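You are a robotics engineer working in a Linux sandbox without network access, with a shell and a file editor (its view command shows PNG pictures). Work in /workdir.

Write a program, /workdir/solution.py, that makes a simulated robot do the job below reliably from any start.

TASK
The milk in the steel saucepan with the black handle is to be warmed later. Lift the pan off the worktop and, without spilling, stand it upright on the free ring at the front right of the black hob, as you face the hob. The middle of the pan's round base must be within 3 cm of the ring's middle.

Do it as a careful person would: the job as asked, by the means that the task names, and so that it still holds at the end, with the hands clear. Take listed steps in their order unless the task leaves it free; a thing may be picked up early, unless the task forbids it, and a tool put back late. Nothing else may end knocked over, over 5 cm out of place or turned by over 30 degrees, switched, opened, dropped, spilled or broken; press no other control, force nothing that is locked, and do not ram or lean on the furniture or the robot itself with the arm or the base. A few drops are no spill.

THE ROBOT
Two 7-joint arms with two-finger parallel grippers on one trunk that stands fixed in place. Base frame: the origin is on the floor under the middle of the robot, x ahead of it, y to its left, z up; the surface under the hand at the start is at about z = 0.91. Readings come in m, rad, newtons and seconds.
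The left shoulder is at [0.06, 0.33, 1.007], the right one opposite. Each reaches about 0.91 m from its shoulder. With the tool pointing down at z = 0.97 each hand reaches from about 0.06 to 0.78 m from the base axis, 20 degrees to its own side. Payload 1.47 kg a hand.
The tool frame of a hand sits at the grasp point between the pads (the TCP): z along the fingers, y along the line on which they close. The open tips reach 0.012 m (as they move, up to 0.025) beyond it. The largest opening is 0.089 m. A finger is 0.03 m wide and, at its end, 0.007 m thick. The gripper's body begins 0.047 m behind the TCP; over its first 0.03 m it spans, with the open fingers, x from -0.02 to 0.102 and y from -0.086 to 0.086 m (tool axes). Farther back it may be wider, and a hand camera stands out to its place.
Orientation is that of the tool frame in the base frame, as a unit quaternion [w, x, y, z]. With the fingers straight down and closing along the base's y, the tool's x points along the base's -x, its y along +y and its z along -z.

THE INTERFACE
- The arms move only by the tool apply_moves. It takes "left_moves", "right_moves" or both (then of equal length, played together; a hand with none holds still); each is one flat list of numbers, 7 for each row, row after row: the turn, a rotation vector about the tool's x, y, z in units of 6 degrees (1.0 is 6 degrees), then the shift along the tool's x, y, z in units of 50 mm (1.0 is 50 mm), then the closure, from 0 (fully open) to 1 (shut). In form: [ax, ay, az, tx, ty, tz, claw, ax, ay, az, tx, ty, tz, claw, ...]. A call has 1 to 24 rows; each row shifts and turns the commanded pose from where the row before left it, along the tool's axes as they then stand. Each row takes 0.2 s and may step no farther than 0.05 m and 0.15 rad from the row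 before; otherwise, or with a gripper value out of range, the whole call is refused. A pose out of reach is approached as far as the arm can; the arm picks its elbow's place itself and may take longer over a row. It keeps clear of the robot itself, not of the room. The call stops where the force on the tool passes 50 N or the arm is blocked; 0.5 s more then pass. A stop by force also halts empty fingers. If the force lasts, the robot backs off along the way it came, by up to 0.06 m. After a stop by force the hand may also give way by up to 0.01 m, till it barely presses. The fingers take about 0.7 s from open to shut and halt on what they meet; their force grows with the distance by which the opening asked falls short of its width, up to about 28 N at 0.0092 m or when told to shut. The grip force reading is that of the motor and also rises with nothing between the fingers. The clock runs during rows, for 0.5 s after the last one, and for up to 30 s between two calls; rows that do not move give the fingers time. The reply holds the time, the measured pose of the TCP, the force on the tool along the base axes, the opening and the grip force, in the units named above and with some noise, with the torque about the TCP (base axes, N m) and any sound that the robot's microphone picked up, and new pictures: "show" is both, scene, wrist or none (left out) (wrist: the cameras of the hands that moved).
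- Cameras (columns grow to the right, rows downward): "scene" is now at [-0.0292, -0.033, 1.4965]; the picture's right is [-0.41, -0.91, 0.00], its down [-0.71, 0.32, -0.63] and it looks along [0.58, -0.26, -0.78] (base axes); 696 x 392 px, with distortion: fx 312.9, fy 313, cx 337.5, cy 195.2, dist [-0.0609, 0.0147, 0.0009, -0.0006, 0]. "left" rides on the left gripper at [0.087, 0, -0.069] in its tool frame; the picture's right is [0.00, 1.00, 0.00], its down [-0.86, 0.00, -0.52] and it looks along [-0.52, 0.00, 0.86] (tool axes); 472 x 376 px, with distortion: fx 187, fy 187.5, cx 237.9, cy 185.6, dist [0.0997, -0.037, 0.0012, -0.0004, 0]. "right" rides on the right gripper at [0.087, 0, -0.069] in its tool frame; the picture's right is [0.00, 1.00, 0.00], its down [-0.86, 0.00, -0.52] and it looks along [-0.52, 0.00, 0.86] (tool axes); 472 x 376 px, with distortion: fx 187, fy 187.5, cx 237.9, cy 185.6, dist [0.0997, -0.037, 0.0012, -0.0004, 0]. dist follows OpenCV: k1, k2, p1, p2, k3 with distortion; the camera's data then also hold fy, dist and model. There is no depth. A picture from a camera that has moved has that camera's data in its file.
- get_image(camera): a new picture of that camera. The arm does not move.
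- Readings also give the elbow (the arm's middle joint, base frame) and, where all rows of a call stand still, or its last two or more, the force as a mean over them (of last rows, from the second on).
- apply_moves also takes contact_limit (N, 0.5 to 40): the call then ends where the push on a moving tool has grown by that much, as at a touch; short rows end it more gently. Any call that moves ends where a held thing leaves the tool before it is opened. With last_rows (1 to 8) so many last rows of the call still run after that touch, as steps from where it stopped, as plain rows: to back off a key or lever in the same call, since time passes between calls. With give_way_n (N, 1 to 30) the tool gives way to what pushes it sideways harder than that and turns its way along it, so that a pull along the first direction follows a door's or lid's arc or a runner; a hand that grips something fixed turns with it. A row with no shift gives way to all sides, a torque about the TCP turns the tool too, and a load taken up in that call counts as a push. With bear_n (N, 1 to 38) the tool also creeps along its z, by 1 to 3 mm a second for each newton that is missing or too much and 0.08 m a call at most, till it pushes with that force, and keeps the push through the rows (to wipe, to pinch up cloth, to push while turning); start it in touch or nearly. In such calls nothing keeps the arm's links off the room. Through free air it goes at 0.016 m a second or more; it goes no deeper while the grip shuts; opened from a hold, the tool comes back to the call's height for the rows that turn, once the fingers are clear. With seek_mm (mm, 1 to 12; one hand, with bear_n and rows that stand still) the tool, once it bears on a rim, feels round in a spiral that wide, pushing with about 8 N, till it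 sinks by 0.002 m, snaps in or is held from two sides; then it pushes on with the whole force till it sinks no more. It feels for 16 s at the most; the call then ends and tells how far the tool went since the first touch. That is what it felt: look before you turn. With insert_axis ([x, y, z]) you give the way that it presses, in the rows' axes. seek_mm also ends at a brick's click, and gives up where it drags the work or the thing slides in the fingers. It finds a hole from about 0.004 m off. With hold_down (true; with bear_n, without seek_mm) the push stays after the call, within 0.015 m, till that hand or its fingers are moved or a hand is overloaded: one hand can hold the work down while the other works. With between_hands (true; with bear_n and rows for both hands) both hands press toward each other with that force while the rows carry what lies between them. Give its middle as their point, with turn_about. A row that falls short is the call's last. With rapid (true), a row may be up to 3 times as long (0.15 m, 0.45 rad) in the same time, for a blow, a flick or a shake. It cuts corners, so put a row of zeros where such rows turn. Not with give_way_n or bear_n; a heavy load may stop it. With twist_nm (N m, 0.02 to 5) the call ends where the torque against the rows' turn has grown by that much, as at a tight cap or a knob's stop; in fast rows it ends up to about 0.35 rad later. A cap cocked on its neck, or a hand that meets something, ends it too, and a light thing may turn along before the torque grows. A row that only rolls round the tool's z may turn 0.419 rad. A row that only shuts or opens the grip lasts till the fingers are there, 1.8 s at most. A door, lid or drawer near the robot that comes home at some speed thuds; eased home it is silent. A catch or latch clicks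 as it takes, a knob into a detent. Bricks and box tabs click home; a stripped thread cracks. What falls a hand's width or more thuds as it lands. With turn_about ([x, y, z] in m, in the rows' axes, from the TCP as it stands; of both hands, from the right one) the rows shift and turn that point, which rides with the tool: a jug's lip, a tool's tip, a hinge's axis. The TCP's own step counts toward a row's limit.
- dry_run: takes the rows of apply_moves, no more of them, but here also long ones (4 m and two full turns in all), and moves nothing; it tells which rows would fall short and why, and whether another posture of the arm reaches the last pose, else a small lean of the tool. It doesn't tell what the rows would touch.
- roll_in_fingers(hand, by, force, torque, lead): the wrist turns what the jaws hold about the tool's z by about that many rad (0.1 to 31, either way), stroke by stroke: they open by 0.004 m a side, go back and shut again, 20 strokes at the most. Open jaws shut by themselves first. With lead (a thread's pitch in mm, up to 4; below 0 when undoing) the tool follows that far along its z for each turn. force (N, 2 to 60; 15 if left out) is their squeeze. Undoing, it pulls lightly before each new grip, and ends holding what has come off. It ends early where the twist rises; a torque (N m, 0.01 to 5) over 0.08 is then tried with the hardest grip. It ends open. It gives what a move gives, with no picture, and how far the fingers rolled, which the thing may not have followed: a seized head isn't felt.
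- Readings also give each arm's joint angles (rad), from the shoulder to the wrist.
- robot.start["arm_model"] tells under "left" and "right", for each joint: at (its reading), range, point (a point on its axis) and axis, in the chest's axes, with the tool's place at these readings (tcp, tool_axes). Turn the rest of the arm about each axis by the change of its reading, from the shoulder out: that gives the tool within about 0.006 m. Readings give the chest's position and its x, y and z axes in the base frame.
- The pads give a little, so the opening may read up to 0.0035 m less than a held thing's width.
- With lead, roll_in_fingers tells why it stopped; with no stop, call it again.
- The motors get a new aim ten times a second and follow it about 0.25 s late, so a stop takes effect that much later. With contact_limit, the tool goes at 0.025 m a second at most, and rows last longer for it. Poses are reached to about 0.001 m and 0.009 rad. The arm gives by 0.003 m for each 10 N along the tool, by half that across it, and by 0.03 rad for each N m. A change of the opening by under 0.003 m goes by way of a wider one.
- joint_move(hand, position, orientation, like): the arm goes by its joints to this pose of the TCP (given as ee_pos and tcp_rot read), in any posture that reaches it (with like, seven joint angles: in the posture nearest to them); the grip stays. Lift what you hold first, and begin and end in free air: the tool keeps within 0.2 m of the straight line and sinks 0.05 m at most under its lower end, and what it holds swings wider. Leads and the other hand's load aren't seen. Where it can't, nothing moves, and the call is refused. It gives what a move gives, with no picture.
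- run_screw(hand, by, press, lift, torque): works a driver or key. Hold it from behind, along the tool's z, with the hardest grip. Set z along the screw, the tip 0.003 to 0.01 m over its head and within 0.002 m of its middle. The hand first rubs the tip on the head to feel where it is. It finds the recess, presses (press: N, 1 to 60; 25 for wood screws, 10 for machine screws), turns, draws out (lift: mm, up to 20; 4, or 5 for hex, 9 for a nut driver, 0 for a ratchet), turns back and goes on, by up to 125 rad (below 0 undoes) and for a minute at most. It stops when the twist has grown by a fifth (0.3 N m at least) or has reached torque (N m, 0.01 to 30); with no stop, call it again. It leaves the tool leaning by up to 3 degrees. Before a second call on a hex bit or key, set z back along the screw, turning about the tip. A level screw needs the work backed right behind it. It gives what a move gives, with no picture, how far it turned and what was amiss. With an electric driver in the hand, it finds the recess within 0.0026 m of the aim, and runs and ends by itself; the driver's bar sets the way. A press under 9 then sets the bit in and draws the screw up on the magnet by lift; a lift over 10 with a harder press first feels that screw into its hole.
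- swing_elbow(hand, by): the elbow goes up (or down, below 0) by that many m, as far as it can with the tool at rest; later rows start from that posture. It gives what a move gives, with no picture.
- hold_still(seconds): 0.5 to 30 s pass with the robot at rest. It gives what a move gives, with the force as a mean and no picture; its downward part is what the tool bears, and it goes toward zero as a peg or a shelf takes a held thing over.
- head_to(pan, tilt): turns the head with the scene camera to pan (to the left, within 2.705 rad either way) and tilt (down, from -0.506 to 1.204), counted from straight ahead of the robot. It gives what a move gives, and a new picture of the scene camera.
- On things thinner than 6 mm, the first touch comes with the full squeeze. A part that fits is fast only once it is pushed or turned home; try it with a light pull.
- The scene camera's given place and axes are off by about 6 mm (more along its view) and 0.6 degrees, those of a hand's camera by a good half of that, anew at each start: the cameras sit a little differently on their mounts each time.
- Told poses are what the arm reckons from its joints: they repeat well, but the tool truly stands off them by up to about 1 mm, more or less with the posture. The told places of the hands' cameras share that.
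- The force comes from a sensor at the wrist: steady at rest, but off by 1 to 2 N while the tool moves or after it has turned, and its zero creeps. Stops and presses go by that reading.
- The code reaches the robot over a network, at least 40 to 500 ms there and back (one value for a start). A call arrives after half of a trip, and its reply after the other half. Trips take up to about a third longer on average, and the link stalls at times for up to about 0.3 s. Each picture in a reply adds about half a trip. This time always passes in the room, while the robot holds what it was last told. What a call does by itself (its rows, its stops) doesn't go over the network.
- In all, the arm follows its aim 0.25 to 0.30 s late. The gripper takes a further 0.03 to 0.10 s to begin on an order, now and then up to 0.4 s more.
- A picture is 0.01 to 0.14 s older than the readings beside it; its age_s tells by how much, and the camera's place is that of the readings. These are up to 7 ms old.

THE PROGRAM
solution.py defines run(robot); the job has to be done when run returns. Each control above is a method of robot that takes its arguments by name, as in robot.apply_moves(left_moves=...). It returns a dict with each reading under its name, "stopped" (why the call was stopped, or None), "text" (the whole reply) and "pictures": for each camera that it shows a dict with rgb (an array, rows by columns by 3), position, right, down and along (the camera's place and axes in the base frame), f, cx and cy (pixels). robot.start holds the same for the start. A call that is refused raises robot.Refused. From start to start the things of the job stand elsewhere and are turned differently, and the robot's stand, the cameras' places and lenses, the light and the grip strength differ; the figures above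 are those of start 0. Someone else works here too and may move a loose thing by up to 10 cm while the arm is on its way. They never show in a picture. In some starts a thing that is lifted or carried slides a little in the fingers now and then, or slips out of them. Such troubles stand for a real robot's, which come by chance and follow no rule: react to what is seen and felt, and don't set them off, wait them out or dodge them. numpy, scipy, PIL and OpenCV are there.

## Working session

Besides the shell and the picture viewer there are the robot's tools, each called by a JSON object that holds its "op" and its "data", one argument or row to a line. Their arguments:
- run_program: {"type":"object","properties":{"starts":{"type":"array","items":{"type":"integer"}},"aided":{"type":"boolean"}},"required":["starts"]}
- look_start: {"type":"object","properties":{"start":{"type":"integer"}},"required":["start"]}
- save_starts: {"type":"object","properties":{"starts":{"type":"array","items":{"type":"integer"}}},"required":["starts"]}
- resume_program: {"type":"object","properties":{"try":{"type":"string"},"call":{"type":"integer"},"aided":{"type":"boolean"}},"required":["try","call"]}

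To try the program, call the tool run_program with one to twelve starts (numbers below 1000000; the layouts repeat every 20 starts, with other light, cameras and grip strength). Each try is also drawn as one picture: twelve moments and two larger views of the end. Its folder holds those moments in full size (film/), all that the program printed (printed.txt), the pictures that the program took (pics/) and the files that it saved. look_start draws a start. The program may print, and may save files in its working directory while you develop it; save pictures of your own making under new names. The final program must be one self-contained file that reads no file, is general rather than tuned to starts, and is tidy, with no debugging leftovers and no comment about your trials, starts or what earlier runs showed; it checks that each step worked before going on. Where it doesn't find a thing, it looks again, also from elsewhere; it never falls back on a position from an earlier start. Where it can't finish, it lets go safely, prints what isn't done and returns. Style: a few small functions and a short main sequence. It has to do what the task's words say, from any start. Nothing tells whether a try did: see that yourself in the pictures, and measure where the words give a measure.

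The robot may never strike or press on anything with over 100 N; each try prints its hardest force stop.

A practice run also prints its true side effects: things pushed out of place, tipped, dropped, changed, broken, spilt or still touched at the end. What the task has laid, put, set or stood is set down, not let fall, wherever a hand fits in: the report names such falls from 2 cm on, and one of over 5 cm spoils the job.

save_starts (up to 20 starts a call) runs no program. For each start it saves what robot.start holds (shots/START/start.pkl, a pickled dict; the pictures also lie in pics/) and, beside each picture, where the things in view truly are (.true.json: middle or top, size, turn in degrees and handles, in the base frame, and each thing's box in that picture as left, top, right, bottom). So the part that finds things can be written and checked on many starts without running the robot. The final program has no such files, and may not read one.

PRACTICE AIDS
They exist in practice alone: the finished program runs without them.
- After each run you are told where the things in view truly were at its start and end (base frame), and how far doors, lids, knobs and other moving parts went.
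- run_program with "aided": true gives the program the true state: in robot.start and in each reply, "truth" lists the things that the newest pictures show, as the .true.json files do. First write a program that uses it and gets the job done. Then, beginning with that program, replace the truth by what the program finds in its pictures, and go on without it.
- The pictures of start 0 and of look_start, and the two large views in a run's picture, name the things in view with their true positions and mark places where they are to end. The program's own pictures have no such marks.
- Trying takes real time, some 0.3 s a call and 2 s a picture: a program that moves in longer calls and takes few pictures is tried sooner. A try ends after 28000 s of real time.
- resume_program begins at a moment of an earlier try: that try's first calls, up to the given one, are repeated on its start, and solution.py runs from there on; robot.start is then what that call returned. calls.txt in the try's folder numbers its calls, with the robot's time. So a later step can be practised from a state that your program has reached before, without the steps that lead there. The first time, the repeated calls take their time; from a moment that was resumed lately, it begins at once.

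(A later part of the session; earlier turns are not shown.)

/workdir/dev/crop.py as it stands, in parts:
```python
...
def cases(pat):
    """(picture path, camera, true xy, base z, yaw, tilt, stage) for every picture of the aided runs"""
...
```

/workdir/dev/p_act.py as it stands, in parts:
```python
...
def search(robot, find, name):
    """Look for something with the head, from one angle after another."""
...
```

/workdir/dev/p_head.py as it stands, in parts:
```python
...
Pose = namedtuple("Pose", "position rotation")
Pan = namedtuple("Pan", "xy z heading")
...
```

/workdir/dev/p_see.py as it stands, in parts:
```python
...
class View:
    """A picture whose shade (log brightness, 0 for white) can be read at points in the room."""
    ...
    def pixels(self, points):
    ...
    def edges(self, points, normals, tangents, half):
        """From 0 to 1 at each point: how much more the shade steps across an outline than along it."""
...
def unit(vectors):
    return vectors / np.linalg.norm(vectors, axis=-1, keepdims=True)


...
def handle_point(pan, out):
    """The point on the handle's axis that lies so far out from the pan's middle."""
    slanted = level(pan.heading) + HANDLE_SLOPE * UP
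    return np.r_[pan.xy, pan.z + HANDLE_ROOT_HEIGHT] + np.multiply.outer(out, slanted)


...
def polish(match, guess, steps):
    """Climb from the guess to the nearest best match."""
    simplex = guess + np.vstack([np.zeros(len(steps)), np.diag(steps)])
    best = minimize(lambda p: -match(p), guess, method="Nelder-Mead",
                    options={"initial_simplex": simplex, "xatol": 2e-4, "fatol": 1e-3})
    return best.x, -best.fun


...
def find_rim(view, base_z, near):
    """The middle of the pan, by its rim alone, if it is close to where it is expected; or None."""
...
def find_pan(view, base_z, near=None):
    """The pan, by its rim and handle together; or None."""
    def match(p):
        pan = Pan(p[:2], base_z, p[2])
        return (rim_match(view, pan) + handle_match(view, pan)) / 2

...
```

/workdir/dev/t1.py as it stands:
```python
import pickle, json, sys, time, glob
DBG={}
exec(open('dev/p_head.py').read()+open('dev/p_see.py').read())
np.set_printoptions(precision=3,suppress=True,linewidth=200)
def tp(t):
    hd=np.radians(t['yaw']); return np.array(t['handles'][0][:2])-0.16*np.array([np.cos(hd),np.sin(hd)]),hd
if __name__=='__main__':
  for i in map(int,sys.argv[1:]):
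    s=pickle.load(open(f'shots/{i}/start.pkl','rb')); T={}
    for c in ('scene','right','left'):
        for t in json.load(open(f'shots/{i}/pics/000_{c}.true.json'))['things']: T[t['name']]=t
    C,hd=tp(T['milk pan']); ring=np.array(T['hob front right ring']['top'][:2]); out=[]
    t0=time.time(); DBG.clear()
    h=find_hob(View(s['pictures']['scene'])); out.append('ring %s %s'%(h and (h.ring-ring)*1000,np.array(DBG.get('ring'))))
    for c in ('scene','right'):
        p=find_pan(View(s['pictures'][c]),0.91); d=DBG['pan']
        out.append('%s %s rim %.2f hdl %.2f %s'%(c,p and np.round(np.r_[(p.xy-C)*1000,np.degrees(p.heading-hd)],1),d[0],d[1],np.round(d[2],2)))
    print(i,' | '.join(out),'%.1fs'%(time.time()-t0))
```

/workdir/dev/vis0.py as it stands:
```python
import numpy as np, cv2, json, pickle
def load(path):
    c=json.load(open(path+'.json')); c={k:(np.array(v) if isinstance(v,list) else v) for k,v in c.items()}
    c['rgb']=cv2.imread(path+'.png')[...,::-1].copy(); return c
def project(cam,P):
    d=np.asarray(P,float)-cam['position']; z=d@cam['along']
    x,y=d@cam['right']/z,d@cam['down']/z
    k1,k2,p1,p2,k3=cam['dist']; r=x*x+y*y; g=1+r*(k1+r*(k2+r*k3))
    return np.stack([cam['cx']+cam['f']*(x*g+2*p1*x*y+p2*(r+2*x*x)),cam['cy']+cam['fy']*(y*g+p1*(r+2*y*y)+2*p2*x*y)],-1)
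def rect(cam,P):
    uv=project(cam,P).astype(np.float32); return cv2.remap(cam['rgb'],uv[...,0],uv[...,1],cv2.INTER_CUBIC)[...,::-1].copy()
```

```bash
cd /workdir; cut -c1-215 runs/015_start14/log.txt | sed -n '20,75p' | grep -v dry_run | sed -E "s/\{'centre.*foot_top_z'://"; echo; grep -A40 'rim.: 0.[789]' runs/015_start10/log.txt | head -30 | cut -c1-150 | sed -E "s/\{'centre.*//"
```

```text
 28.1 grip<take_handle apply_moves [3] p[0.524,-0.269,1.24] F[0.4,0.0,-0.4] T[0.0,-0.1,0.02] gap 0.0518/0.0 q[-0.0,-0.1,-0.4,1.9,-1.9,-1.1,-0.2]
 32.3 take_handle<run apply_moves [18] p[0.527,-0.268,1.004] F[0.4,0.0,-0.3] T[-0.06,-0.09,0.04] gap 0.0518/0.1 q[0.0,-0.1,-0.3,2.6,-1.2,-0.7,-0.9]
 -1.0 check_unmoved<take_handle get_image ['scene']
      dbg {'rim': 0.541, 'find_rim1': [0.578, -0.114]}
 35.8 take_handle<run apply_moves [3,5] p[0.574,-0.244,0.975] F[-0.2,0.2,-0.4] T[0.02,-0.05,-0.06] gap 0.0518/0.1 q[0.1,0.2,-0.3,2.6,-0.8,-1.0,-1.4]
 -1.0 check_unmoved<take_handle get_image ['scene']
      dbg {'rim': 0.538, 'find_rim1': [0.578, -0.115]}
 37.8 grip<take_handle apply_moves [3] p[0.574,-0.244,0.976] F[0.5,0.3,2.6] T[-0.09,-0.14,-0.05] gap 0.0191/28.2 q[0.1,0.2,-0.3,2.6,-0.7,-1.0,-1.4]
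 40.2 carry<bring_over_ring apply_moves [9] p[0.574,-0.243,1.009] F[-0.3,0.2,-6.5] T[-0.61,0.25,-0.01] gap 0.0191/28.1 q[0.1,0.1,-0.3,2.6,-0.8,-0.9,-1.3]
      TRUE milk pan [0.631, -0.127, 1.019, -110.0, 14.0]  [0.91, 1.063]}
 43.8 carry<bring_over_ring apply_moves [11] p[0.589,-0.16,1.011] F[0.1,0.3,-0.3] T[-0.6,0.33,-0.02] gap 0.0191/28.1 q[0.2,0.1,-0.1,2.6,-0.5,-0.9,-1.5]
      TRUE milk pan [0.657, -0.048, 1.022, -115.0, 12.0]  [0.916, 1.062]}
 46.6 carry<bring_over_ring apply_moves [11] p[0.603,-0.075,1.011] F[0.2,0.0,-0.6] T[-0.57,0.31,0.01] gap 0.0191/28.2 q[0.4,0.2,-0.0,2.4,-0.1,-0.8,-1.6]
      TRUE milk pan [0.671, 0.036, 1.021, -115.0, 12.0]  [0.915, 1.061]}
 49.5 carry<bring_over_ring apply_moves [11] p[0.618,0.008,1.011] F[0.0,-0.2,-0.5] T[-0.57,0.31,0.01] gap 0.0191/27.9 q[0.6,0.4,-0.0,2.2,0.2,-0.7,-1.8]
      TRUE milk pan [0.687, 0.12, 1.021, -115.0, 12.0]  [0.916, 1.062]}
 -1.0 bring_over_ring<run get_image ['scene']
      dbg {'rim': 0.582, 'find_rim1': [0.679, 0.127]}
 52.9 carry<bring_over_ring apply_moves [11] p[0.561,0.018,1.01] F[0.3,-0.2,-0.4] T[-0.58,0.33,0.03] gap 0.0191/27.6 q[0.7,0.3,0.0,2.4,0.3,-0.8,-1.9]
      TRUE milk pan [0.629, 0.13, 1.02, -115.0, 12.0]  [0.917, 1.06]}
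 -1.0 bring_over_ring<run get_image ['scene']
      dbg {'rim': 0.508, 'find_rim1': [0.593, 0.132]}
 55.0 carry<bring_over_ring apply_moves [6] p[0.59,0.022,1.01] F[0.1,0.0,-0.3] T[-0.61,0.35,0.0] gap 0.0191/27.7 q[0.7,0.3,-0.0,2.3,0.3,-0.7,-1.9]
      TRUE milk pan [0.659, 0.134, 1.021, -115.0, 12.0]  [0.915, 1.061]}
 -1.0 bring_over_ring<run get_image ['scene']
      dbg {'rim': 0.52, 'find_rim1': [0.619, 0.137]}
 56.3 set_down<let_go apply_moves [1,5] p[0.59,0.022,1.01] F[0.0,-0.1,-0.4] T[-0.6,0.32,0.01] gap 0.0191/27.6 q[0.7,0.3,-0.0,2.3,0.3,-0.7,-1.9]
 57.1 set_down<let_go apply_moves [1,5] p[0.591,0.022,1.008] F[0.2,0.1,-0.5] T[-0.61,0.33,0.0] gap 0.0191/27.8 q[0.7,0.3,-0.0,2.3,0.3,-0.7,-1.9]
      TRUE milk pan [0.659, 0.134, 1.018, -115.0, 12.0]  [0.913, 1.059]}
 57.9 set_down<let_go apply_moves [1,5] p[0.59,0.022,1.005] F[-0.1,0.2,-0.2] T[-0.63,0.34,-0.03] gap 0.0191/27.4 q[0.7,0.3,-0.0,2.3,0.3,-0.8,-1.9]
      TRUE milk pan [0.658, 0.134, 1.015, -115.0, 12.0]  [0.91, 1.055]}
 59.5 set_down<let_go apply_moves [1,5] p[0.591,0.023,1.002] F[-0.5,-0.5,0.0] T[-0.37,0.05,-0.05] gap 0.0191/27.9 q[0.7,0.3,-0.0,2.3,0.3,-0.8,-1.8]
      TRUE milk pan [0.656, 0.135, 1.012, -114.0, 11.0]  [0.911, 1.051]}
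 61.1 set_down<let_go apply_moves [1,5] p[0.59,0.022,1.0] F[-1.0,-0.5,-0.1] T[-0.02,-0.26,0.02] gap 0.0194/27.8 q[0.7,0.4,-0.0,2.3,0.3,-0.8,-1.8]
      TRUE milk pan [0.655, 0.135, 1.01, -114.0, 10.0]  [0.911, 1.047]}
 63.3 grip<let_go apply_moves [8] p[0.59,0.022,1.0] F[-0.1,0.5,-2.7] T[0.07,-0.03,-0.03] gap 0.0526/0.8 q[0.7,0.3,-0.0,2.3,0.3,-0.8,-1.8]
      TRUE milk pan [0.643, 0.133, 0.993, -111.0, 0.0]  [0.916, 1.015]}
 65.1 draw_back<let_go apply_moves [5] p[0.54,-0.005,1.017] F[0.3,0.2,-2.6] T[0.03,0.01,-0.02] gap 0.0526/1.3 q[0.7,0.2,0.0,2.5,0.3,-0.8,-1.9]
      TRUE milk pan [0.624, 0.113, 1.005, -118.0, 3.0]  [0.915, 1.031]}
 67.8 rise<stand_by apply_moves [9] p[0.538,-0.005,1.241] F[-0.4,0.5,-0.2] T[0.03,0.0,-0.09] gap 0.0518/0.1 q[1.9,-0.7,-1.2,2.1,-1.2,0.2,-1.1]
      TRUE milk pan [0.634, 0.111, 0.992, -111.0, 0.0]  [0.916, 1.014]}
 71.0 swing<stand_by joint_move ['right'] p[0.42,-0.27,1.28] F[-0.2,-0.1,0.0] T[-0.05,-0.02,0.12] gap 0.0518/0.2 q[0.2,-0.1,-0.1,1.2,-0.0,2.0,-1.4]
 72.6 grip<let_go apply_moves [3] p[0.42,-0.27,1.28] F[-0.2,0.1,-0.2] T[-0.08,-0.03,0.12] gap 0.0889/0.0 q[0.2,-0.1,-0.1,1.2,-0.0,2.0,-1.4]
 73.7 search<run head_to [0.0,0.8]
      dbg {'pan': [0.84, 0.557, 0.698, 0.334], 'find_pan1': [0.632, 0.122, -109.923], 'find_pan2': [0.625, 0.121, -109.791]}
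 76.8 _run_code<_run_module_as_main end [] p[0.42,-0.27,1.28] F[-0.2,0.0,-0.1] T[-0.06,-0.03,0.12] gap 0.0889/0.1 q[0.2,-0.1,-0.1,1.2,-0.0,2.0,-1.4]

      dbg {'rim': 0.756, 'find_rim1': [0.594, 0.144]}
 49.5 carry<bring_over_ring apply_moves [3] p[0.564,0.002,1.009] F[-0.5,0.8,-6.3] T[-0.72,0.15,0.03] gap 0.0196/22.9 q[0.5,0.2,0.2,2.4,0.3,-0.8,-1.9]
      TRUE milk pan [0.58, 0.126, 1.019, -95.0, 2.0] 
 -1.0 bring_over_ring<run get_image ['scene']
      dbg {'rim': 0.757, 'find_rim1': [0.585, 0.13]}
 51.1 set_down<let_go apply_moves [1,5] p[0.564,0.002,1.009] F[0.1,0.2,-6.3] T[-0.68,0.09,-0.02] gap 0.0196/22.9 q[0.5,0.2,0.2,2.4,0.3,-0.8,-1.9]
 52.1 set_down<let_go apply_moves [1,5] p[0.564,0.002,1.007] F[-0.2,0.2,-6.4] T[-0.67,0.07,-0.02] gap 0.0196/22.7 q[0.5,0.3,0.2,2.4,0.3,-0.8,-1.9]
      TRUE milk pan [0.583, 0.126, 1.017, -96.0, 2.0] 
 53.2 set_down<let_go apply_moves [1,5] p[0.564,0.003,1.004] F[-0.2,0.1,-6.6] T[-0.65,0.04,-0.01] gap 0.0196/22.8 q[0.5,0.3,0.2,2.4,0.3,-0.8,-1.9]
      TRUE milk pan [0.58, 0.127, 1.014, -95.0, 2.0] 
 54.2 set_down<let_go apply_moves [1,5] p[0.564,0.002,1.001] F[0.7,0.1,-6.4] T[-0.76,0.17,0.0] gap 0.0196/22.5 q[0.5,0.3,0.2,2.4,0.3,-0.8,-1.9]
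      TRUE milk pan [0.58, 0.126, 1.011, -95.0, 2.0] 
 55.2 set_down<let_go apply_moves [1,5] p[0.564,0.002,0.999] F[0.1,-0.1,-6.3] T[-0.65,0.08,0.02] gap 0.0196/22.8 q[0.5,0.3,0.2,2.4,0.3,-0.8,-1.9]
 56.2 set_down<let_go apply_moves [1,5] p[0.563,0.002,0.996] F[-0.1,0.0,-6.3] T[-0.67,0.09,0.0] gap 0.0196/22.7 q[0.5,0.3,0.2,2.4,0.3,-0.8,-1.9]
      TRUE milk pan [0.579, 0.127, 1.007, -95.0, 2.0] 
 57.1 set_down<let_go apply_moves [1,5] p[0.565,0.002,0.995] F[-0.1,0.0,-6.4] T[-0.67,0.08,-0.01] gap 0.0196/22.8 q[0.5,0.3,0.2,2.4,0.3,-0.8,-1.9]
      TRUE milk pan [0.583, 0.126, 1.005, -96.0, 2.0] 
 58.1 set_down<let_go apply_moves [1,5] p[0.564,0.002,0.991] F[0.2,-0.1,-6.0] T[-0.7,0.14,0.03] gap 0.0196/22.6 q[0.5,0.3,0.2,2.4,0.3,-0.8,-1.9]
      TRUE milk pan [0.579, 0.126, 1.001, -95.0, 2.0] 
 59.2 set_down<let_go apply_moves [1,5] p[0.564,0.003,0.99] F[-0.5,-0.1,-6.6] T[-0.67,0.03,-0.03] gap 0.0196/22.8 q[0.5,0.3,0.2,2.4,0.3,-0.9,-1.9]
      TRUE milk pan [0.583, 0.127, 1.0, -96.0, 2.0] 
 60.1 set_down<let_go apply_moves [1,5] p[0.565,0.002,0.987] F[0.6,0.1,-4.4] T[-0.45,0.06,-0.04] gap 0.0196/22.7 q[0.5,0.3,0.2,2.4,0.2,-0.9,-1.9]
      TRUE milk pan [0.581, 0.126, 0.997, -95.0, 1.0] 
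 61.1 set_down<let_go apply_moves [1,5] p[0.563,0.002,0.985] F[-0.2,-0.3,-2.7] T[0.04,-0.1,0.05] gap 0.0192/23.5 q[0.5,0.3,0.2,2.4,0.3,-0.9,-1.9]
      TRUE milk pan [0.581, 0.126, 0.995, -96.0, 1.0] 
 65.8 grip<let_go apply_moves [8] p[0.563,0.002,0.984] F[-0.3,-0.3,-0.2] T[0.04,-0.04,0.03] gap 0.0516/0.1 q[0.5,0.3,0.2,2.4,0.3,-0.9,-1.9]
      TRUE milk pan [0.582, 0.125, 0.992, -96.0, 0.0] 
 -1.0 can_reach<draw_back dry_run [1] every row is in reach
 67.7 draw_back<let_go apply_moves [5] p[0.513,-0.024,1.001] F[0.3,0.0,-0.6] T[0.04,-0.06,0.02] gap 0.0516/0.2 q[0.5,0.1,0.2,2.6,0.3,-0.9,-1.9]
 -1.0 can_reach<rise dry_run [1] every row is in reach
```

View /workdir/runs/015_start14/film.png

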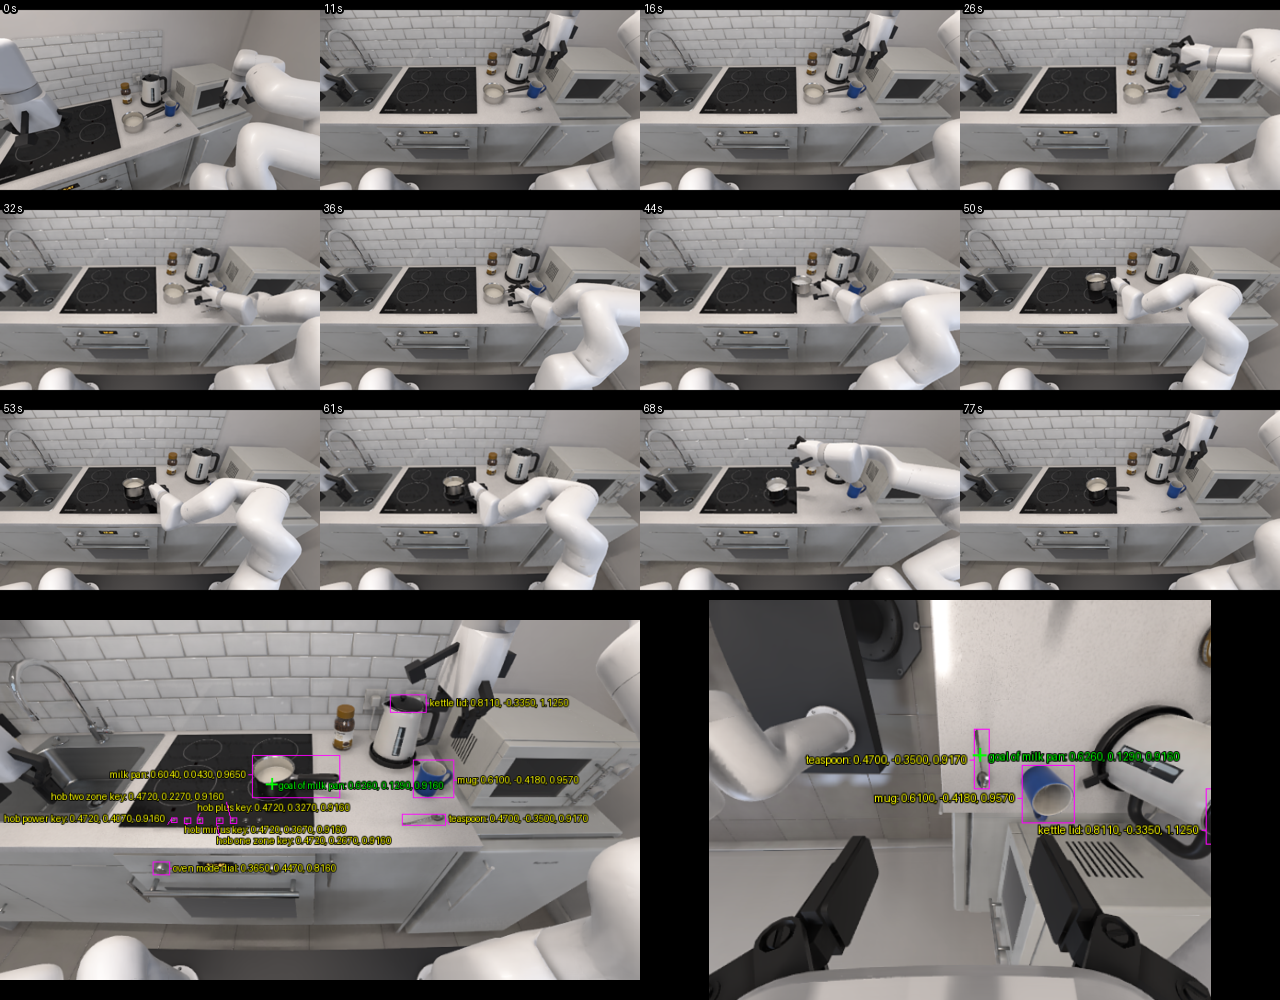

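```bash
cd /workdir; ls runs | tr '\n' ' '; echo; python3 dev/summ.py 'runs/01[0-5]_*' 'runs/00[89]_*' 2>&1 | grep -o '^[0-9]*_start[0-9]*\|wrist \[\[[^]]*\]' | paste - - | head -60 | tr '\n' ';'; cat dev/t2.py; cat dev/crop.py; ls runs/015_start14/pics
```

```text
002_start0 003_start0 004_start0 005_start0 006_start1 006_start18 006_start7 007_start21 007_start22 007_start25 007_start38 008_start103 008_start104 008_start106 008_start107 008_start108 008_start109 008_start110 008_start111 008_start112 008_start113 009_start107 009_start113 010_start18 011_start104 011_start113 011_start21 012_start204 012_start206 012_start213 012_start218 013_start13 013_start18 013_start4 014_start4 015_start10 015_start11 015_start12 015_start14 015_start15 015_start2 015_start3 015_start4 015_start5 015_start6 015_start8 015_start9 
008_start103	wrist [[1, -2, 0];008_start104	008_start106;wrist [[-4, -2, 0]	008_start107;wrist [[-2, 7, 0]	008_start108;wrist [[4, 2, -1]	008_start109;wrist [[-4, -2, 0]	008_start110;wrist [[-1, 0, 0]	008_start111;wrist [[-3, -2, 0]	008_start112;wrist [[3, 0, 0]	008_start113;wrist [[4, 6, -1]	;import sys; sys.path.insert(0,'dev')
import t1,numpy as np
from crop import cases,load
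from multiprocessing import Pool
def one(c):
    f,cam,xy,z,yaw,tilt,st=c; v=t1.View(load(f)); out=[]
    for g in t1.rim_candidates(v,z,8):
        raw=t1.milk_contrast(v,t1.Pan(g,z,0))
        p,m=t1.polish(lambda q:t1.rim_match(v,t1.Pan(q,z,0.)),g,[.002,.002])
        out.append((np.linalg.norm(p-xy),m,t1.milk_contrast(v,t1.Pan(p,z,0)),raw,np.linalg.norm(p-g)))
    return f,cam,st,np.array(out)
R=Pool(8).map(one,list(cases('runs/00[78]_*')))
for cam in('scene','right'):
    T=[];F=[]
    for f,c,st,o in R:
        if c!=cam: continue
        good=np.flatnonzero(o[:,0]<0.028)
        if not len(good): print('MISS',f,st,np.round(o[:3],2).tolist()); continue
        T.append(np.r_[o[good[0]],good[0]]); F+=[(r,f) for r in o if r[0]>=0.028]
    T=np.array(T); print(cam,len(T),'true min',np.round(T.min(0),3),'max',np.round(T.max(0),3),'contrast pct',np.round(np.percentile(T[:,2],[1,5,50]),2))
    F=[x for x in F if x[0][2]>0.05 and x[0][1]>0.3]; print(' false passing',len(F),'near',[(np.round(r,2).tolist(),f[9:]) for r,f in F if r[0]<0.12][:6]); print(' worst',sorted([np.round(r[:3],2).tolist() for r,f in F],key=lambda r:-r[1])[:6])
import sys,glob,re,ast,os; sys.path.insert(0,'dev')
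import t1,numpy as np,cv2
from vis0 import load
def cases(pat):
    """(picture path, camera, true xy, base z, yaw, tilt, stage) for every picture of the aided runs"""
    for d in sorted(glob.glob(pat)):
        L=open(d+'/log.txt').read().splitlines(); pan=None; F={c:sorted(glob.glob(d+'/pics/*_%s.png'%c))[1:] for c in('scene','right')}
        for i,l in enumerate(L):
            if l.startswith('      '): continue
            for k in L[i+1:i+12]:
                if not k.startswith('      '): break
                m=re.match(r'\s+TRUE milk pan (\[.*?\])',k)
                if m: pan=ast.literal_eval(m[1])
            for cam in('scene','right'):
                if ('head_to' in l and cam=='scene') or "get_image ['%s']"%cam in l: f=F[cam].pop(0)[:-4]; yield f,cam,np.array(pan[:2]),pan[2]-0.076,np.radians(pan[3]),pan[4],l.split()[1]
if __name__=='__main__':
    T=[]
    for f,cam,xy,z,yaw,tilt,st in cases('runs/008_*'):
        if cam=='scene' and st.startswith('check_unmoved<meas') and f.split('/')[1] not in [t[0] for t in T]:
            c=load(f); v=t1.View(c); r,u=v.pixels(np.r_[xy,z+0.05][None]).ravel().astype(int)
            T.append((f.split('/')[1],cv2.resize(c['rgb'][r-45:r+45,u-50:u+50,::-1],None,fx=3,fy=3,interpolation=cv2.INTER_CUBIC)))
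    print([t[0] for t in T]); T=[t[1] for t in T]
    cv2.imwrite('dev/z.png',np.vstack([np.hstack(T[:5]),np.hstack(T[5:10])]))
000_left.json
000_left.png
000_right.json
000_right.png
000_scene.json
000_scene.png
006_scene.json
006_scene.png
007_scene.json
007_scene.png
009_scene.json
009_scene.png
010_right.json
010_right.png
019_scene.json
019_scene.png
021_scene.json
021_scene.png
029_scene.json
029_scene.png
031_scene.json
031_scene.png
033_scene.json
033_scene.png
048_scene.json
048_scene.png
```

```bash
cd /workdir; cat > dev/t3.py <<'E'
import sys; sys.path.insert(0,'dev')
import t1,numpy as np
from crop import cases,load
from multiprocessing import Pool
np.set_printoptions(precision=1,suppress=True,linewidth=200)
def one(c):
    f,cam,xy,z,yaw,tilt,st=c; v=t1.View(load(f))
    p=t1.find_pan(v,0.91,xy)
    if p is None: return f,None
    r=t1.find_rim(v,0.91,xy)
    true=t1.Pan(xy,0.91,yaw)
    g=(t1.handle_point(p,0.118)-t1.handle_point(true,0.118))[:2]
    return f,np.r_[(p.xy-xy)*1e3,np.degrees(p.heading-yaw),g*1e3,(r-xy)*1e3 if r is not None else [0,0], (v.eye-np.r_[xy,0.91])*1e3]
C=[];seen=set()
for pat in('runs/00[78]_*','runs/01[1235]_*'):
    for c in cases(pat):
        s=c[0].split('/')[1].split('_')[1]
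        if c[1]=='right' and s not in seen: seen.add(s); C.append(c)
R=Pool(8).map(one,C)
for f,o in R: print(f.split('/')[1],o)
A=np.array([o for f,o in R if o is not None]); print(A.mean(0),A.std(0))
E
head -12 dev/t1.py; python3 dev/t3.py
```

```text
import pickle, json, sys, time, glob
DBG={}
exec(open('dev/p_head.py').read()+open('dev/p_see.py').read())
np.set_printoptions(precision=3,suppress=True,linewidth=200)
def tp(t):
    hd=np.radians(t['yaw']); return np.array(t['handles'][0][:2])-0.16*np.array([np.cos(hd),np.sin(hd)]),hd
if __name__=='__main__':
  for i in map(int,sys.argv[1:]):
    s=pickle.load(open(f'shots/{i}/start.pkl','rb')); T={}
    for c in ('scene','right','left'):
        for t in json.load(open(f'shots/{i}/pics/000_{c}.true.json'))['things']: T[t['name']]=t
    C,hd=tp(T['milk pan']); ring=np.array(T['hob front right ring']['top'][:2]); out=[]
007_start21 [ -3.3   2.1   0.6  -2.    2.1  -3.    3.1 -72.7   9.  277.2]
007_start22 [ -0.4   0.6   0.3   0.2   0.6  -0.4   1.1 -94.8  -6.4 278.2]
007_start25 [ -5.3  -0.7   0.7  -3.9  -0.7  -7.    0.7 -88.3   2.3 278.7]
007_start38 [ -4.7  -0.7   0.5  -3.6  -0.7  -1.3   0.  -93.3 -13.9 277.9]
008_start103 [  0.6  -1.8  -0.5  -0.4  -1.8   0.4  -0.4 -92.2  -3.5 278.4]
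008_start106 [ -4.2  -1.9   0.3  -3.6  -1.9  -3.4  -0.8 -80.2   1.8 277.9]
008_start107 [ -1.8   6.8   0.2  -1.4   6.8   1.2   8.7 -89.   -0.4 279. ]
008_start108 [   4.     2.    -0.8    2.3    2.     3.9    2.2 -115.5   13.5  277.7]
008_start109 [ -4.2  -1.7   0.3  -3.5  -1.7  -4.8  -0.3 -96.6   5.7 276.7]
008_start110 [ -1.1  -0.1   0.2  -0.6  -0.1  -3.3   1.4 -83.4   5.5 277.3]
008_start111 [ -2.9  -1.8   0.4  -2.1  -1.8  -5.7  -1.2 -82.4   3.  277.7]
008_start112 [  2.8   0.2   0.2   3.2   0.2   3.5   1.6 -84.3   2.  277.8]
008_start113 [  4.3   5.7  -0.8   2.6   5.7   4.4   5.7 -84.9  -4.5 277. ]
011_start104 [  3.3   0.9  -0.2   3.    0.9   3.3   1.9 -91.7   5.3 276.3]
012_start204 [ -8.1   4.3   0.6  -6.9   4.4  -7.4   5.8 -87.9   2.2 276.5]
012_start206 [  2.2   3.5  -0.6   1.    3.5   2.4   3.4 -80.4   6.2 278.1]
012_start213 [  0.3   3.5   0.1   0.6   3.5   0.6   4.2 -76.3  -4.7 278.1]
012_start218 [  2.5   6.    0.7   3.9   6.    2.5   6.9 -98.    5.6 277.7]
013_start13 [   0.1    0.2   -0.8   -1.5    0.2    0.3    1.  -109.    12.1  277.7]
013_start18 [ -1.6  -4.6   0.4  -0.7  -4.6  -1.   -2.8 -88.6 -13.3 278.3]
013_start4 [ -0.6   0.1  -0.2  -1.1   0.1   1.9   1.8 -79.1   0.8 276.6]
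015_start10 [ -1.5  -2.    0.7  -0.1  -2.   -2.   -1.4 -79.8   0.7 277. ]
015_start11 [  -5.7   -3.5    1.8   -2.    -3.5   -5.8   -3.6 -103.3    2.4  278. ]
015_start12 [ -0.6   4.2   0.1  -0.3   4.2  -4.1   6.1 -65.9  14.5 277.9]
015_start14 [ -8.2  -0.6   0.2  -7.7  -0.6  -8.1  -0.2 -96.3  11.9 277.4]
015_start15 [ -7.2  -2.7   1.5  -4.2  -2.7  -7.4  -1.8 -87.3   1.2 277.3]
015_start2 [   0.2   -1.1   -0.3   -0.3   -1.1    1.2   -0.3 -102.2    9.7  276.1]
015_start3 [ -7.8  -0.9   1.7  -4.4  -0.9  -6.2  -3.5 -96.5  -6.7 277.2]
015_start5 [ -3.   -0.7   1.4   0.   -0.6  -3.3  -0.7 -99.7   0.6 276.1]
015_start6 [ -6.8   1.9   1.5  -3.8   2.   -7.1   2.8 -90.3  11.3 277.5]
015_start8 [ -4.    1.9   0.2  -3.5   1.9  -4.1   1.9 -86.7   3.8 277. ]
015_start9 [ -4.3  -2.1   1.3  -1.5  -2.1  -4.1  -1.6 -84.2   8.6 276. ]
[ -2.1   0.5   0.4  -1.3   0.5  -2.    1.3 -89.4   2.7 277.4] [ 3.6  2.8  0.7  2.7  2.8  3.8  3.  10.2  6.9  0.8]
```

View /workdir/runs/015_start14/pics/010_right.png

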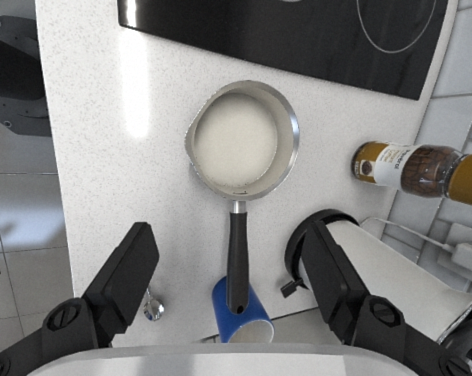

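```bash
cd /workdir; cat > dev/yaws.py <<'E'
import sys,re,glob,ast
for d in sorted(sum([glob.glob(a) for a in sys.argv[1:]],[])):
    out=[];last=''
    for l in open(d+'/log.txt'):
        m=re.match(r'\s+TRUE milk pan (\[.*?\])',l)
        if m:
            v=ast.literal_eval(m[1]); s='%d/%d'%(v[3],v[4]); F=re.search(r'F(\[.*?\])',last); z='!' if F and 'carry' in last and ast.literal_eval(F[1])[2]>-3 else ''
            tag=last.split()[1][0]+z
            if not(tag=='s' and out and out[-1]=='s'+s): out.append(tag+s)
        elif not l.startswith('      '): last=l
    print(d[5:],' '.join(out))
E
python3 dev/yaws.py 'runs/01[1235]_*' 'runs/008_*'
```

```text
008_start103 r-90/0 c-91/1 c-91/1 c-91/1 c-91/1 s-92/1 g-91/0
008_start104 r-90/0
008_start106 r-90/0 c-92/3 c-92/3 c-92/3 d-93/3 c-93/2 c-92/3 s-92/2 g-92/0
008_start107 r-90/0 g-90/1 c-91/2 c-92/2 c-92/2 c-92/2 c-92/2 s-91/1 g-91/0
008_start108 r-90/0 g-90/0 c-93/3 c-93/3 c-93/3 c-93/3 c-93/3 s-93/2 g-93/0
008_start109 r-90/0 c-91/1 c-91/2 c-92/1 c-92/2 c-92/2 s-92/1 g-91/0
008_start110 r-90/0 c-91/1 c-91/1 c-91/1 c-91/2 s-91/1 g-91/0
008_start111 r-90/0 c-91/1 c-91/1 c-91/1 c-91/2 d-92/2 c-92/2 s-92/1 g-91/0
008_start112 r-90/0 g-90/0 c-93/2 c-93/3 c-96/2 c-96/2 c-97/2 s-96/1 g-96/0
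008_start113 r-90/0 g-90/1 c-101/7 d-104/9 c-104/9 c-104/9 c-104/9 c-104/9 c-104/9 s-107/6 g-105/0
011_start104 r-90/0 c-91/1 c-91/1 c-91/2 c-94/2 c-94/2 s-94/1 l-94/2 s-94/1 g-94/0
011_start113 r-90/0 g-90/1 c-94/3 c-94/3 c-94/4 l-94/3 c-94/4 c-94/3 s-94/3 s-94/2 l-94/2 g-93/0
011_start21 r-90/0 c-91/1 c-91/1 c-92/2 c-92/2 c-92/2 s-92/2 g-91/0
012_start204 r-90/0 c-91/1 c-91/0 l-91/1 c-91/0 c-91/1 s-91/0
012_start206 r-90/0 c-92/3 c-93/3 c-93/3 c-93/3 c-93/3 s-93/2 l-93/3 s-92/2 l-93/2 s-92/2 g-92/0
012_start213 r-90/0 g-90/1 c-93/3 c-93/3 c-93/3 c-93/3 c-93/3 s-93/2 s-92/0 l-92/1 g-92/0
012_start218 r-90/0 g-90/0 c-91/1 c-91/2 c-92/3 c-92/3 c-92/2 s-92/2 g-91/0
013_start13 r-90/0 c-92/2 c-92/3 c-92/2 c-92/2 c-92/2 s-92/2 g-92/0
013_start18 r-90/0 c-91/2 c-91/1 c-91/1 c-91/2 c-92/1 s-92/0
013_start4 r-90/0 c-92/2 c!-98/3 s-100/0 g-101/6 d-102/6 g-100/1 c-103/3 c-103/3 c-103/3 c-102/2 l-103/2 s-103/2 l-103/3 g-102/0
015_start10 r-90/0 c-91/2 c-96/2 c-96/2 c-96/2 c-95/2 s-96/2 s-95/2 s-96/2 s-95/2 s-96/2 s-95/1 s-96/1 g-96/0
015_start11 r-90/0 c-90/2 c-90/1 c-90/1 c-90/1 c-91/1 s-91/1 s-90/1 s-91/1 s-91/0
015_start12 r-90/0 c-91/1 c-95/2 c-95/2 c-95/2 c-96/2 s-96/2 s-96/1 g-96/0
015_start14 r-90/0 c-110/14 c!-115/12 c!-115/12 c!-115/12 c!-115/12 c!-115/12 s-115/12 s-114/11 s-114/10 g-111/0 d-118/3 r-111/0
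015_start15 r-90/0 c-91/2 c-91/1 c-91/1 c-91/2 s-91/2 s-91/1 g-91/0
015_start2 r-90/0 c-92/2 c-92/2 c-92/2 c-92/2 c-92/2 s-92/2 s-92/1 s-91/1 g-91/0
015_start3 r-90/0 c-93/2 c-93/1 c-93/1 c-96/2 c-96/2 s-96/2 s-96/1 s-96/0
015_start4 r-90/0 c-91/1 c-91/2 c-92/2 c-97/2 c-97/2 s-97/2 s-97/1 g-97/0
015_start5 r-90/0 c-91/1 c-91/1 c-91/2 c-91/2 c-92/1 s-92/1 s-91/1 s-92/1 s-92/2 s-92/1 s-92/0 s-91/0
015_start6 r-90/0 c-91/1 c-91/1 c-91/2 c-96/1 c-96/1 s-95/1 s-96/1 s-95/1 s-96/1 s-95/0
015_start8 r-90/0 c-91/1 c-92/2 c-92/2 c-92/2 s-92/2 s-92/1 s-92/0
015_start9 r-90/0 c-90/1 c-91/1 c-91/1 c-91/1 c-91/2 s-91/2 s-91/1 s-91/2 s-91/1 g-91/0
```

```bash
cd /workdir; cat runs/015_start14/pics/010_right.json | tr -d ' \n' | cut -c1-700; echo; cat > dev/t4.py <<'E'
import sys; sys.path.insert(0,'dev')
import t1,numpy as np,cv2
from crop import cases,load
from scipy.spatial.transform import Rotation
def tool(c):
    # tool frame from the told camera place
    C=np.array([c['right'],c['down'],c['along']],float).T
    T=np.array([[0,1,0],[-0.857,0,-0.515],[-0.515,0,0.857]]).T
    R=C@T.T; return np.array(c['position'])-R@[0.087,0,-0.069],R
if __name__=='__main__':
  T=[]
  for d in ('015_start14','015_start2'):
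    f=[c for c in cases('runs/'+d) if c[1]=='right'][0][0]; c=load(f); v=t1.View(c); p,R=tool(c)
    im=cv2.resize(c['rgb'][:,:,::-1],None,fx=4,fy=4,interpolation=cv2.INTER_CUBIC); im=(255*(im/255.)**0.6).astype(np.uint8)
    for s in(1,-1):
        P=np.array([[0.015,s*.0444,-0.025],[0.015,s*.0444,0.012],[-0.015,s*.0444,0.012],[-0.015,s*.0444,-0.025]])
        r,u=v.pixels(p+P@R.T); cv2.polylines(im,[np.int32(np.c_[u*4+1.5,r*4+1.5])],False,(0,0,255),1)
    T.append(im[800:1400,350:1550])
  cv2.imwrite('dev/z.png',np.vstack(T))
E
python3 dev/t4.py; python3 -c "
import pickle;s=pickle.load(open('shots/0/start.pkl','rb'));c=s['pictures']['right'];print({k:v for k,v in c.items() if k!='rgb'},s['right_ee_pos'],s['right_tcp_rot'])"
```

```text
{"position":[0.4887,-0.1131,1.1874],"right":[0.9389,0.1027,0.3286],"down":[0.008,-0.9607,0.2774],"along":[0.3442,-0.2579,-0.9028],"f":187.0,"cx":237.9,"cy":185.6,"fy":187.5,"dist":[0.0997,-0.037,0.0012,-0.0004,0],"model":"radial","age_s":0.036}

{'position': array([ 0.3513, -0.2325,  1.2369]), 'right': array([ 9.e-04,  1.e+00, -4.e-04]), 'down': array([ 8.559e-01, -6.000e-04,  5.170e-01]), 'along': array([ 0.517 , -0.0009, -0.8559]), 'f': 187.0, 'cx': 237.9, 'cy': 185.6, 'fy': 187.5, 'dist': array([ 0.0997, -0.037 ,  0.0012, -0.0004,  0.    ]), 'model': 'radial', 'age_s': 0.027} [0.4372, -0.233, 1.1688] [0.0, 0.001, 1.0, 0.0]
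```

View /workdir/dev/z.png

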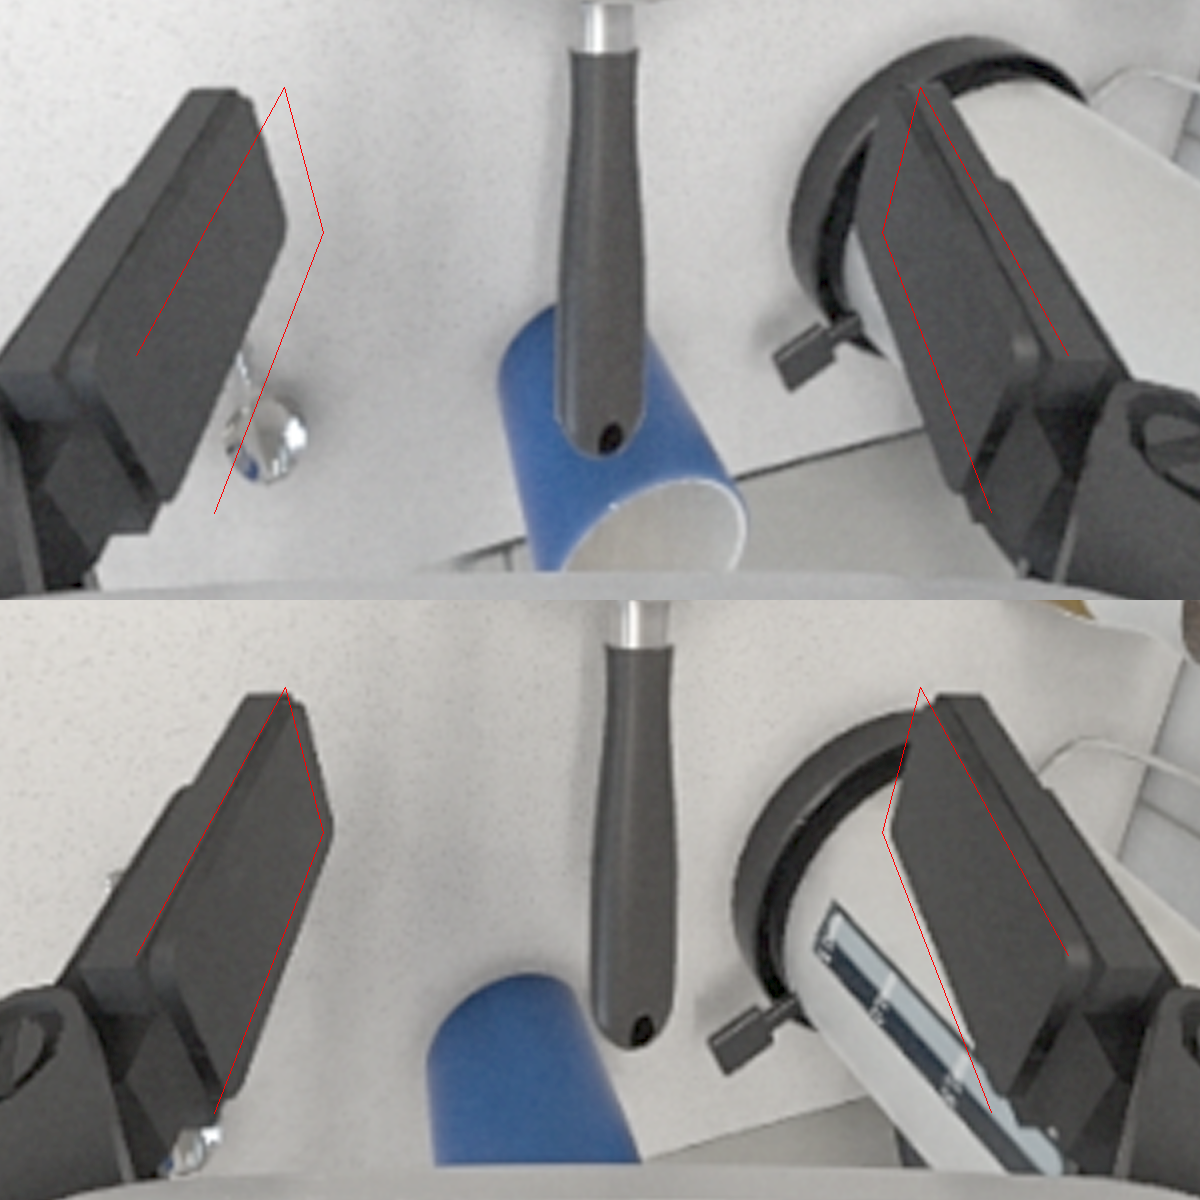

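```bash
cd /workdir; cat > dev/t5.py <<'E'
import sys; sys.path.insert(0,'dev')
import t1,numpy as np,itertools
from t1 import *
from t4 import tool
from crop import cases,load
from multiprocessing import Pool
np.set_printoptions(precision=1,suppress=True,linewidth=200)
def fingers_match(view,hand,gap):
    """How well the picture shows the far edges and the ends of the two pads there."""
    corners=[hand.position+hand.rotation.apply([[0.015,y,0.012],[-0.015,y,0.012],[-0.015,y,-0.02]]) for y in(gap/2,-gap/2)]
    starts,ends=np.vstack([c[:-1] for c in corners]),np.vstack([c[1:] for c in corners])
    points=np.linspace(starts,ends,12)[1:-1]; tangents=unit(ends-starts)+0*points
    return view.edges(points,unit(np.cross(tangents,points-view.eye)),tangents,0.5).mean()
def one(c):
    f,cam,xy,z,yaw,tilt,st=c; pic=load(f); v=View(pic); p0,R=tool(pic); rot=Rotation.from_matrix(R)
    true=Pan(xy,0.91,yaw); out=[]
    def err(shift):
        p=find_pan(View({**pic,'position':pic['position']+shift}),0.91,xy)
        return (handle_point(p,0.118)-handle_point(true,0.118))[:2]*1e3
    m=lambda s:fingers_match(v,Pose(p0-rot.apply(s),rot),0.0888)
    ys=np.arange(-0.012,0.0121,0.0005); sc=[m([0,y,0]) for y in ys]; y=ys[np.argmax(sc)]
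    g=max(itertools.product(np.arange(-.008,.0081,.002),np.arange(-.01,.0101,.001),np.arange(-.008,.0081,.002)),key=m)
    s,best=polish(m,np.array(g),[.001]*3)
    return f,np.r_[err(0),err(rot.apply([0,y,0])),err(rot.apply(s)),y*1e3,s*1e3,max(sc)*100,best*100]
C=[];seen=set()
for pat in('runs/00[78]_*','runs/01[1235]_*'):
    for c in cases(pat):
        s=c[0].split('/')[1].split('_')[1]
        if c[1]=='right' and s not in seen: seen.add(s); C.append(c)
R=Pool(8).map(one,C)
for f,o in R: print(f.split('/')[1][4:].ljust(9),o)
A=np.array([o for f,o in R if o is not None]); print(A.mean(0));print(A.std(0))
E
python3 dev/t5.py
```

```text
start21   [-2.   2.1  2.3  3.4  0.3  0.1  4.5 -3.5  2.2  4.2 43.6 64.2]
start22   [ 0.2  0.6 -0.6  0.2 -0.6 -1.4 -1.  -1.7 -1.  -0.9 49.5 63.2]
start25   [-3.9 -0.7 -0.9 -1.  -1.3 -1.8  2.5 -1.8  2.5  0.9 57.  64.6]
start38   [-3.6 -0.7 -2.6 -0.6 -2.1 -1.4  1.   0.   1.1 -0.7 63.2 65.5]
start103  [-0.4 -1.8 -0.4 -1.8 -0.  -1.8  0.   0.5  0.4 -1.9 46.9 53.6]
start106  [-3.6 -1.9 -1.5 -1.6 -1.6 -0.8  2.   0.1  2.   1.9 54.3 63.1]
start107  [-1.4  6.8  0.2  7.2 -2.   0.   1.5 -6.5 -1.   3.4 43.9 60.4]
start108  [ 2.3  2.   2.3  2.  -1.  -1.4  0.  -3.7 -2.1  6.8 37.5 65. ]
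start109  [-3.5 -1.7 -1.4 -1.3 -1.4 -0.5  2.   0.8  2.1  1.  53.6 57.9]
start110  [-0.6 -0.1 -2.2  1.1 -1.6 -0.7 -1.  -1.5 -0.8 -1.3 53.6 62.6]
start111  [-2.1 -1.8  0.  -1.3  0.2 -1.4  2.5  0.3  2.6 -0.9 60.2 63.7]
start112  [ 3.2  0.2  0.5  0.1  0.4 -1.2 -2.5 -1.4 -2.7  0.1 58.8 62.9]
start113  [ 2.6  5.7  3.7  6.1  0.6 -0.7  1.  -4.2 -1.7  4.5 40.6 67.8]
start104  [ 3.   0.9  0.2  0.8  0.3 -0.9 -2.5 -1.7 -2.6 -0.1 54.7 59.2]
start204  [-6.9  4.4  0.1  7.  -1.4 -0.6  6.5 -6.8  4.6  1.2 27.8 62.9]
start206  [ 1.   3.5  2.1  3.6 -0.9 -2.8  1.  -4.1 -1.7  5.9 39.5 59.8]
start213  [ 0.6  3.5 -1.4  3.3  0.5 -0.8 -2.  -4.  -0.6 -1.3 32.4 65.5]
start218  [ 3.9  6.  -0.4  5.9 -1.1 -0.8 -4.  -6.1 -5.1 -0.3 35.1 64.1]
start13   [-1.5  0.2  2.   1.3 -1.1 -3.   3.  -3.   0.9  4.8 41.1 63.6]
start18   [-0.7 -4.6 -0.  -4.3  0.  -3.7  0.5 -0.1  0.7  2.7 48.7 67.2]
start4    [-1.1  0.1  2.   1.3 -0.1 -0.2  2.5 -1.1  0.9  4.3 32.9 67.3]
start10   [-0.1 -2.  -1.3 -2.1 -1.5 -0.8 -1.   1.6 -1.2 -0.5 56.4 60.8]
start11   [-2.  -3.5 -0.3 -3.2  0.5 -1.2  1.5  3.   1.8 -1.8 35.2 53.1]
start12   [-0.3  4.2 -2.3  5.2 -1.7  0.5 -1.  -2.7 -1.4 -2.1 36.1 63.8]
start14   [-7.7 -0.6 -2.4 -0.  -2.5 -1.   5.  -1.1  4.8  0.3 56.3 60.1]
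start15   [-4.2 -2.7 -2.5 -2.7 -0.3 -2.8  1.5  3.4  3.3 -4.  35.  61.1]
start2    [-0.3 -1.1 -1.8 -0.8 -1.6  0.2 -1.5  1.4 -1.4 -0.5 60.3 62.8]
start3    [-4.4 -0.9 -1.6 -1.1 -0.5 -1.7  2.5  1.3  2.6 -6.8 29.1 54.5]
start5    [ 0.  -0.6 -4.8 -0.9 -1.2 -1.7 -4.5  3.4 -2.4 -5.8 28.6 62.5]
start6    [-3.8  2.  -3.8  2.  -2.2 -1.6  0.  -0.3  0.5 -2.9 44.2 57.2]
start8    [-3.5  1.9  2.8  4.5 -0.3 -1.1  5.5 -3.5  2.8  4.2 49.2 66. ]
start9    [-1.5 -2.1 -0.3 -2.5 -0.9 -1.3  0.5  1.3  0.5 -1.2 56.9 61.8]
[-1.3  0.5 -0.4  0.9 -0.8 -1.2  0.8 -1.3  0.3  0.4 45.7 62.1]
[ 2.7  2.8  1.9  3.1  0.9  0.9  2.5  2.7  2.3  3.2 10.5  3.7]
```

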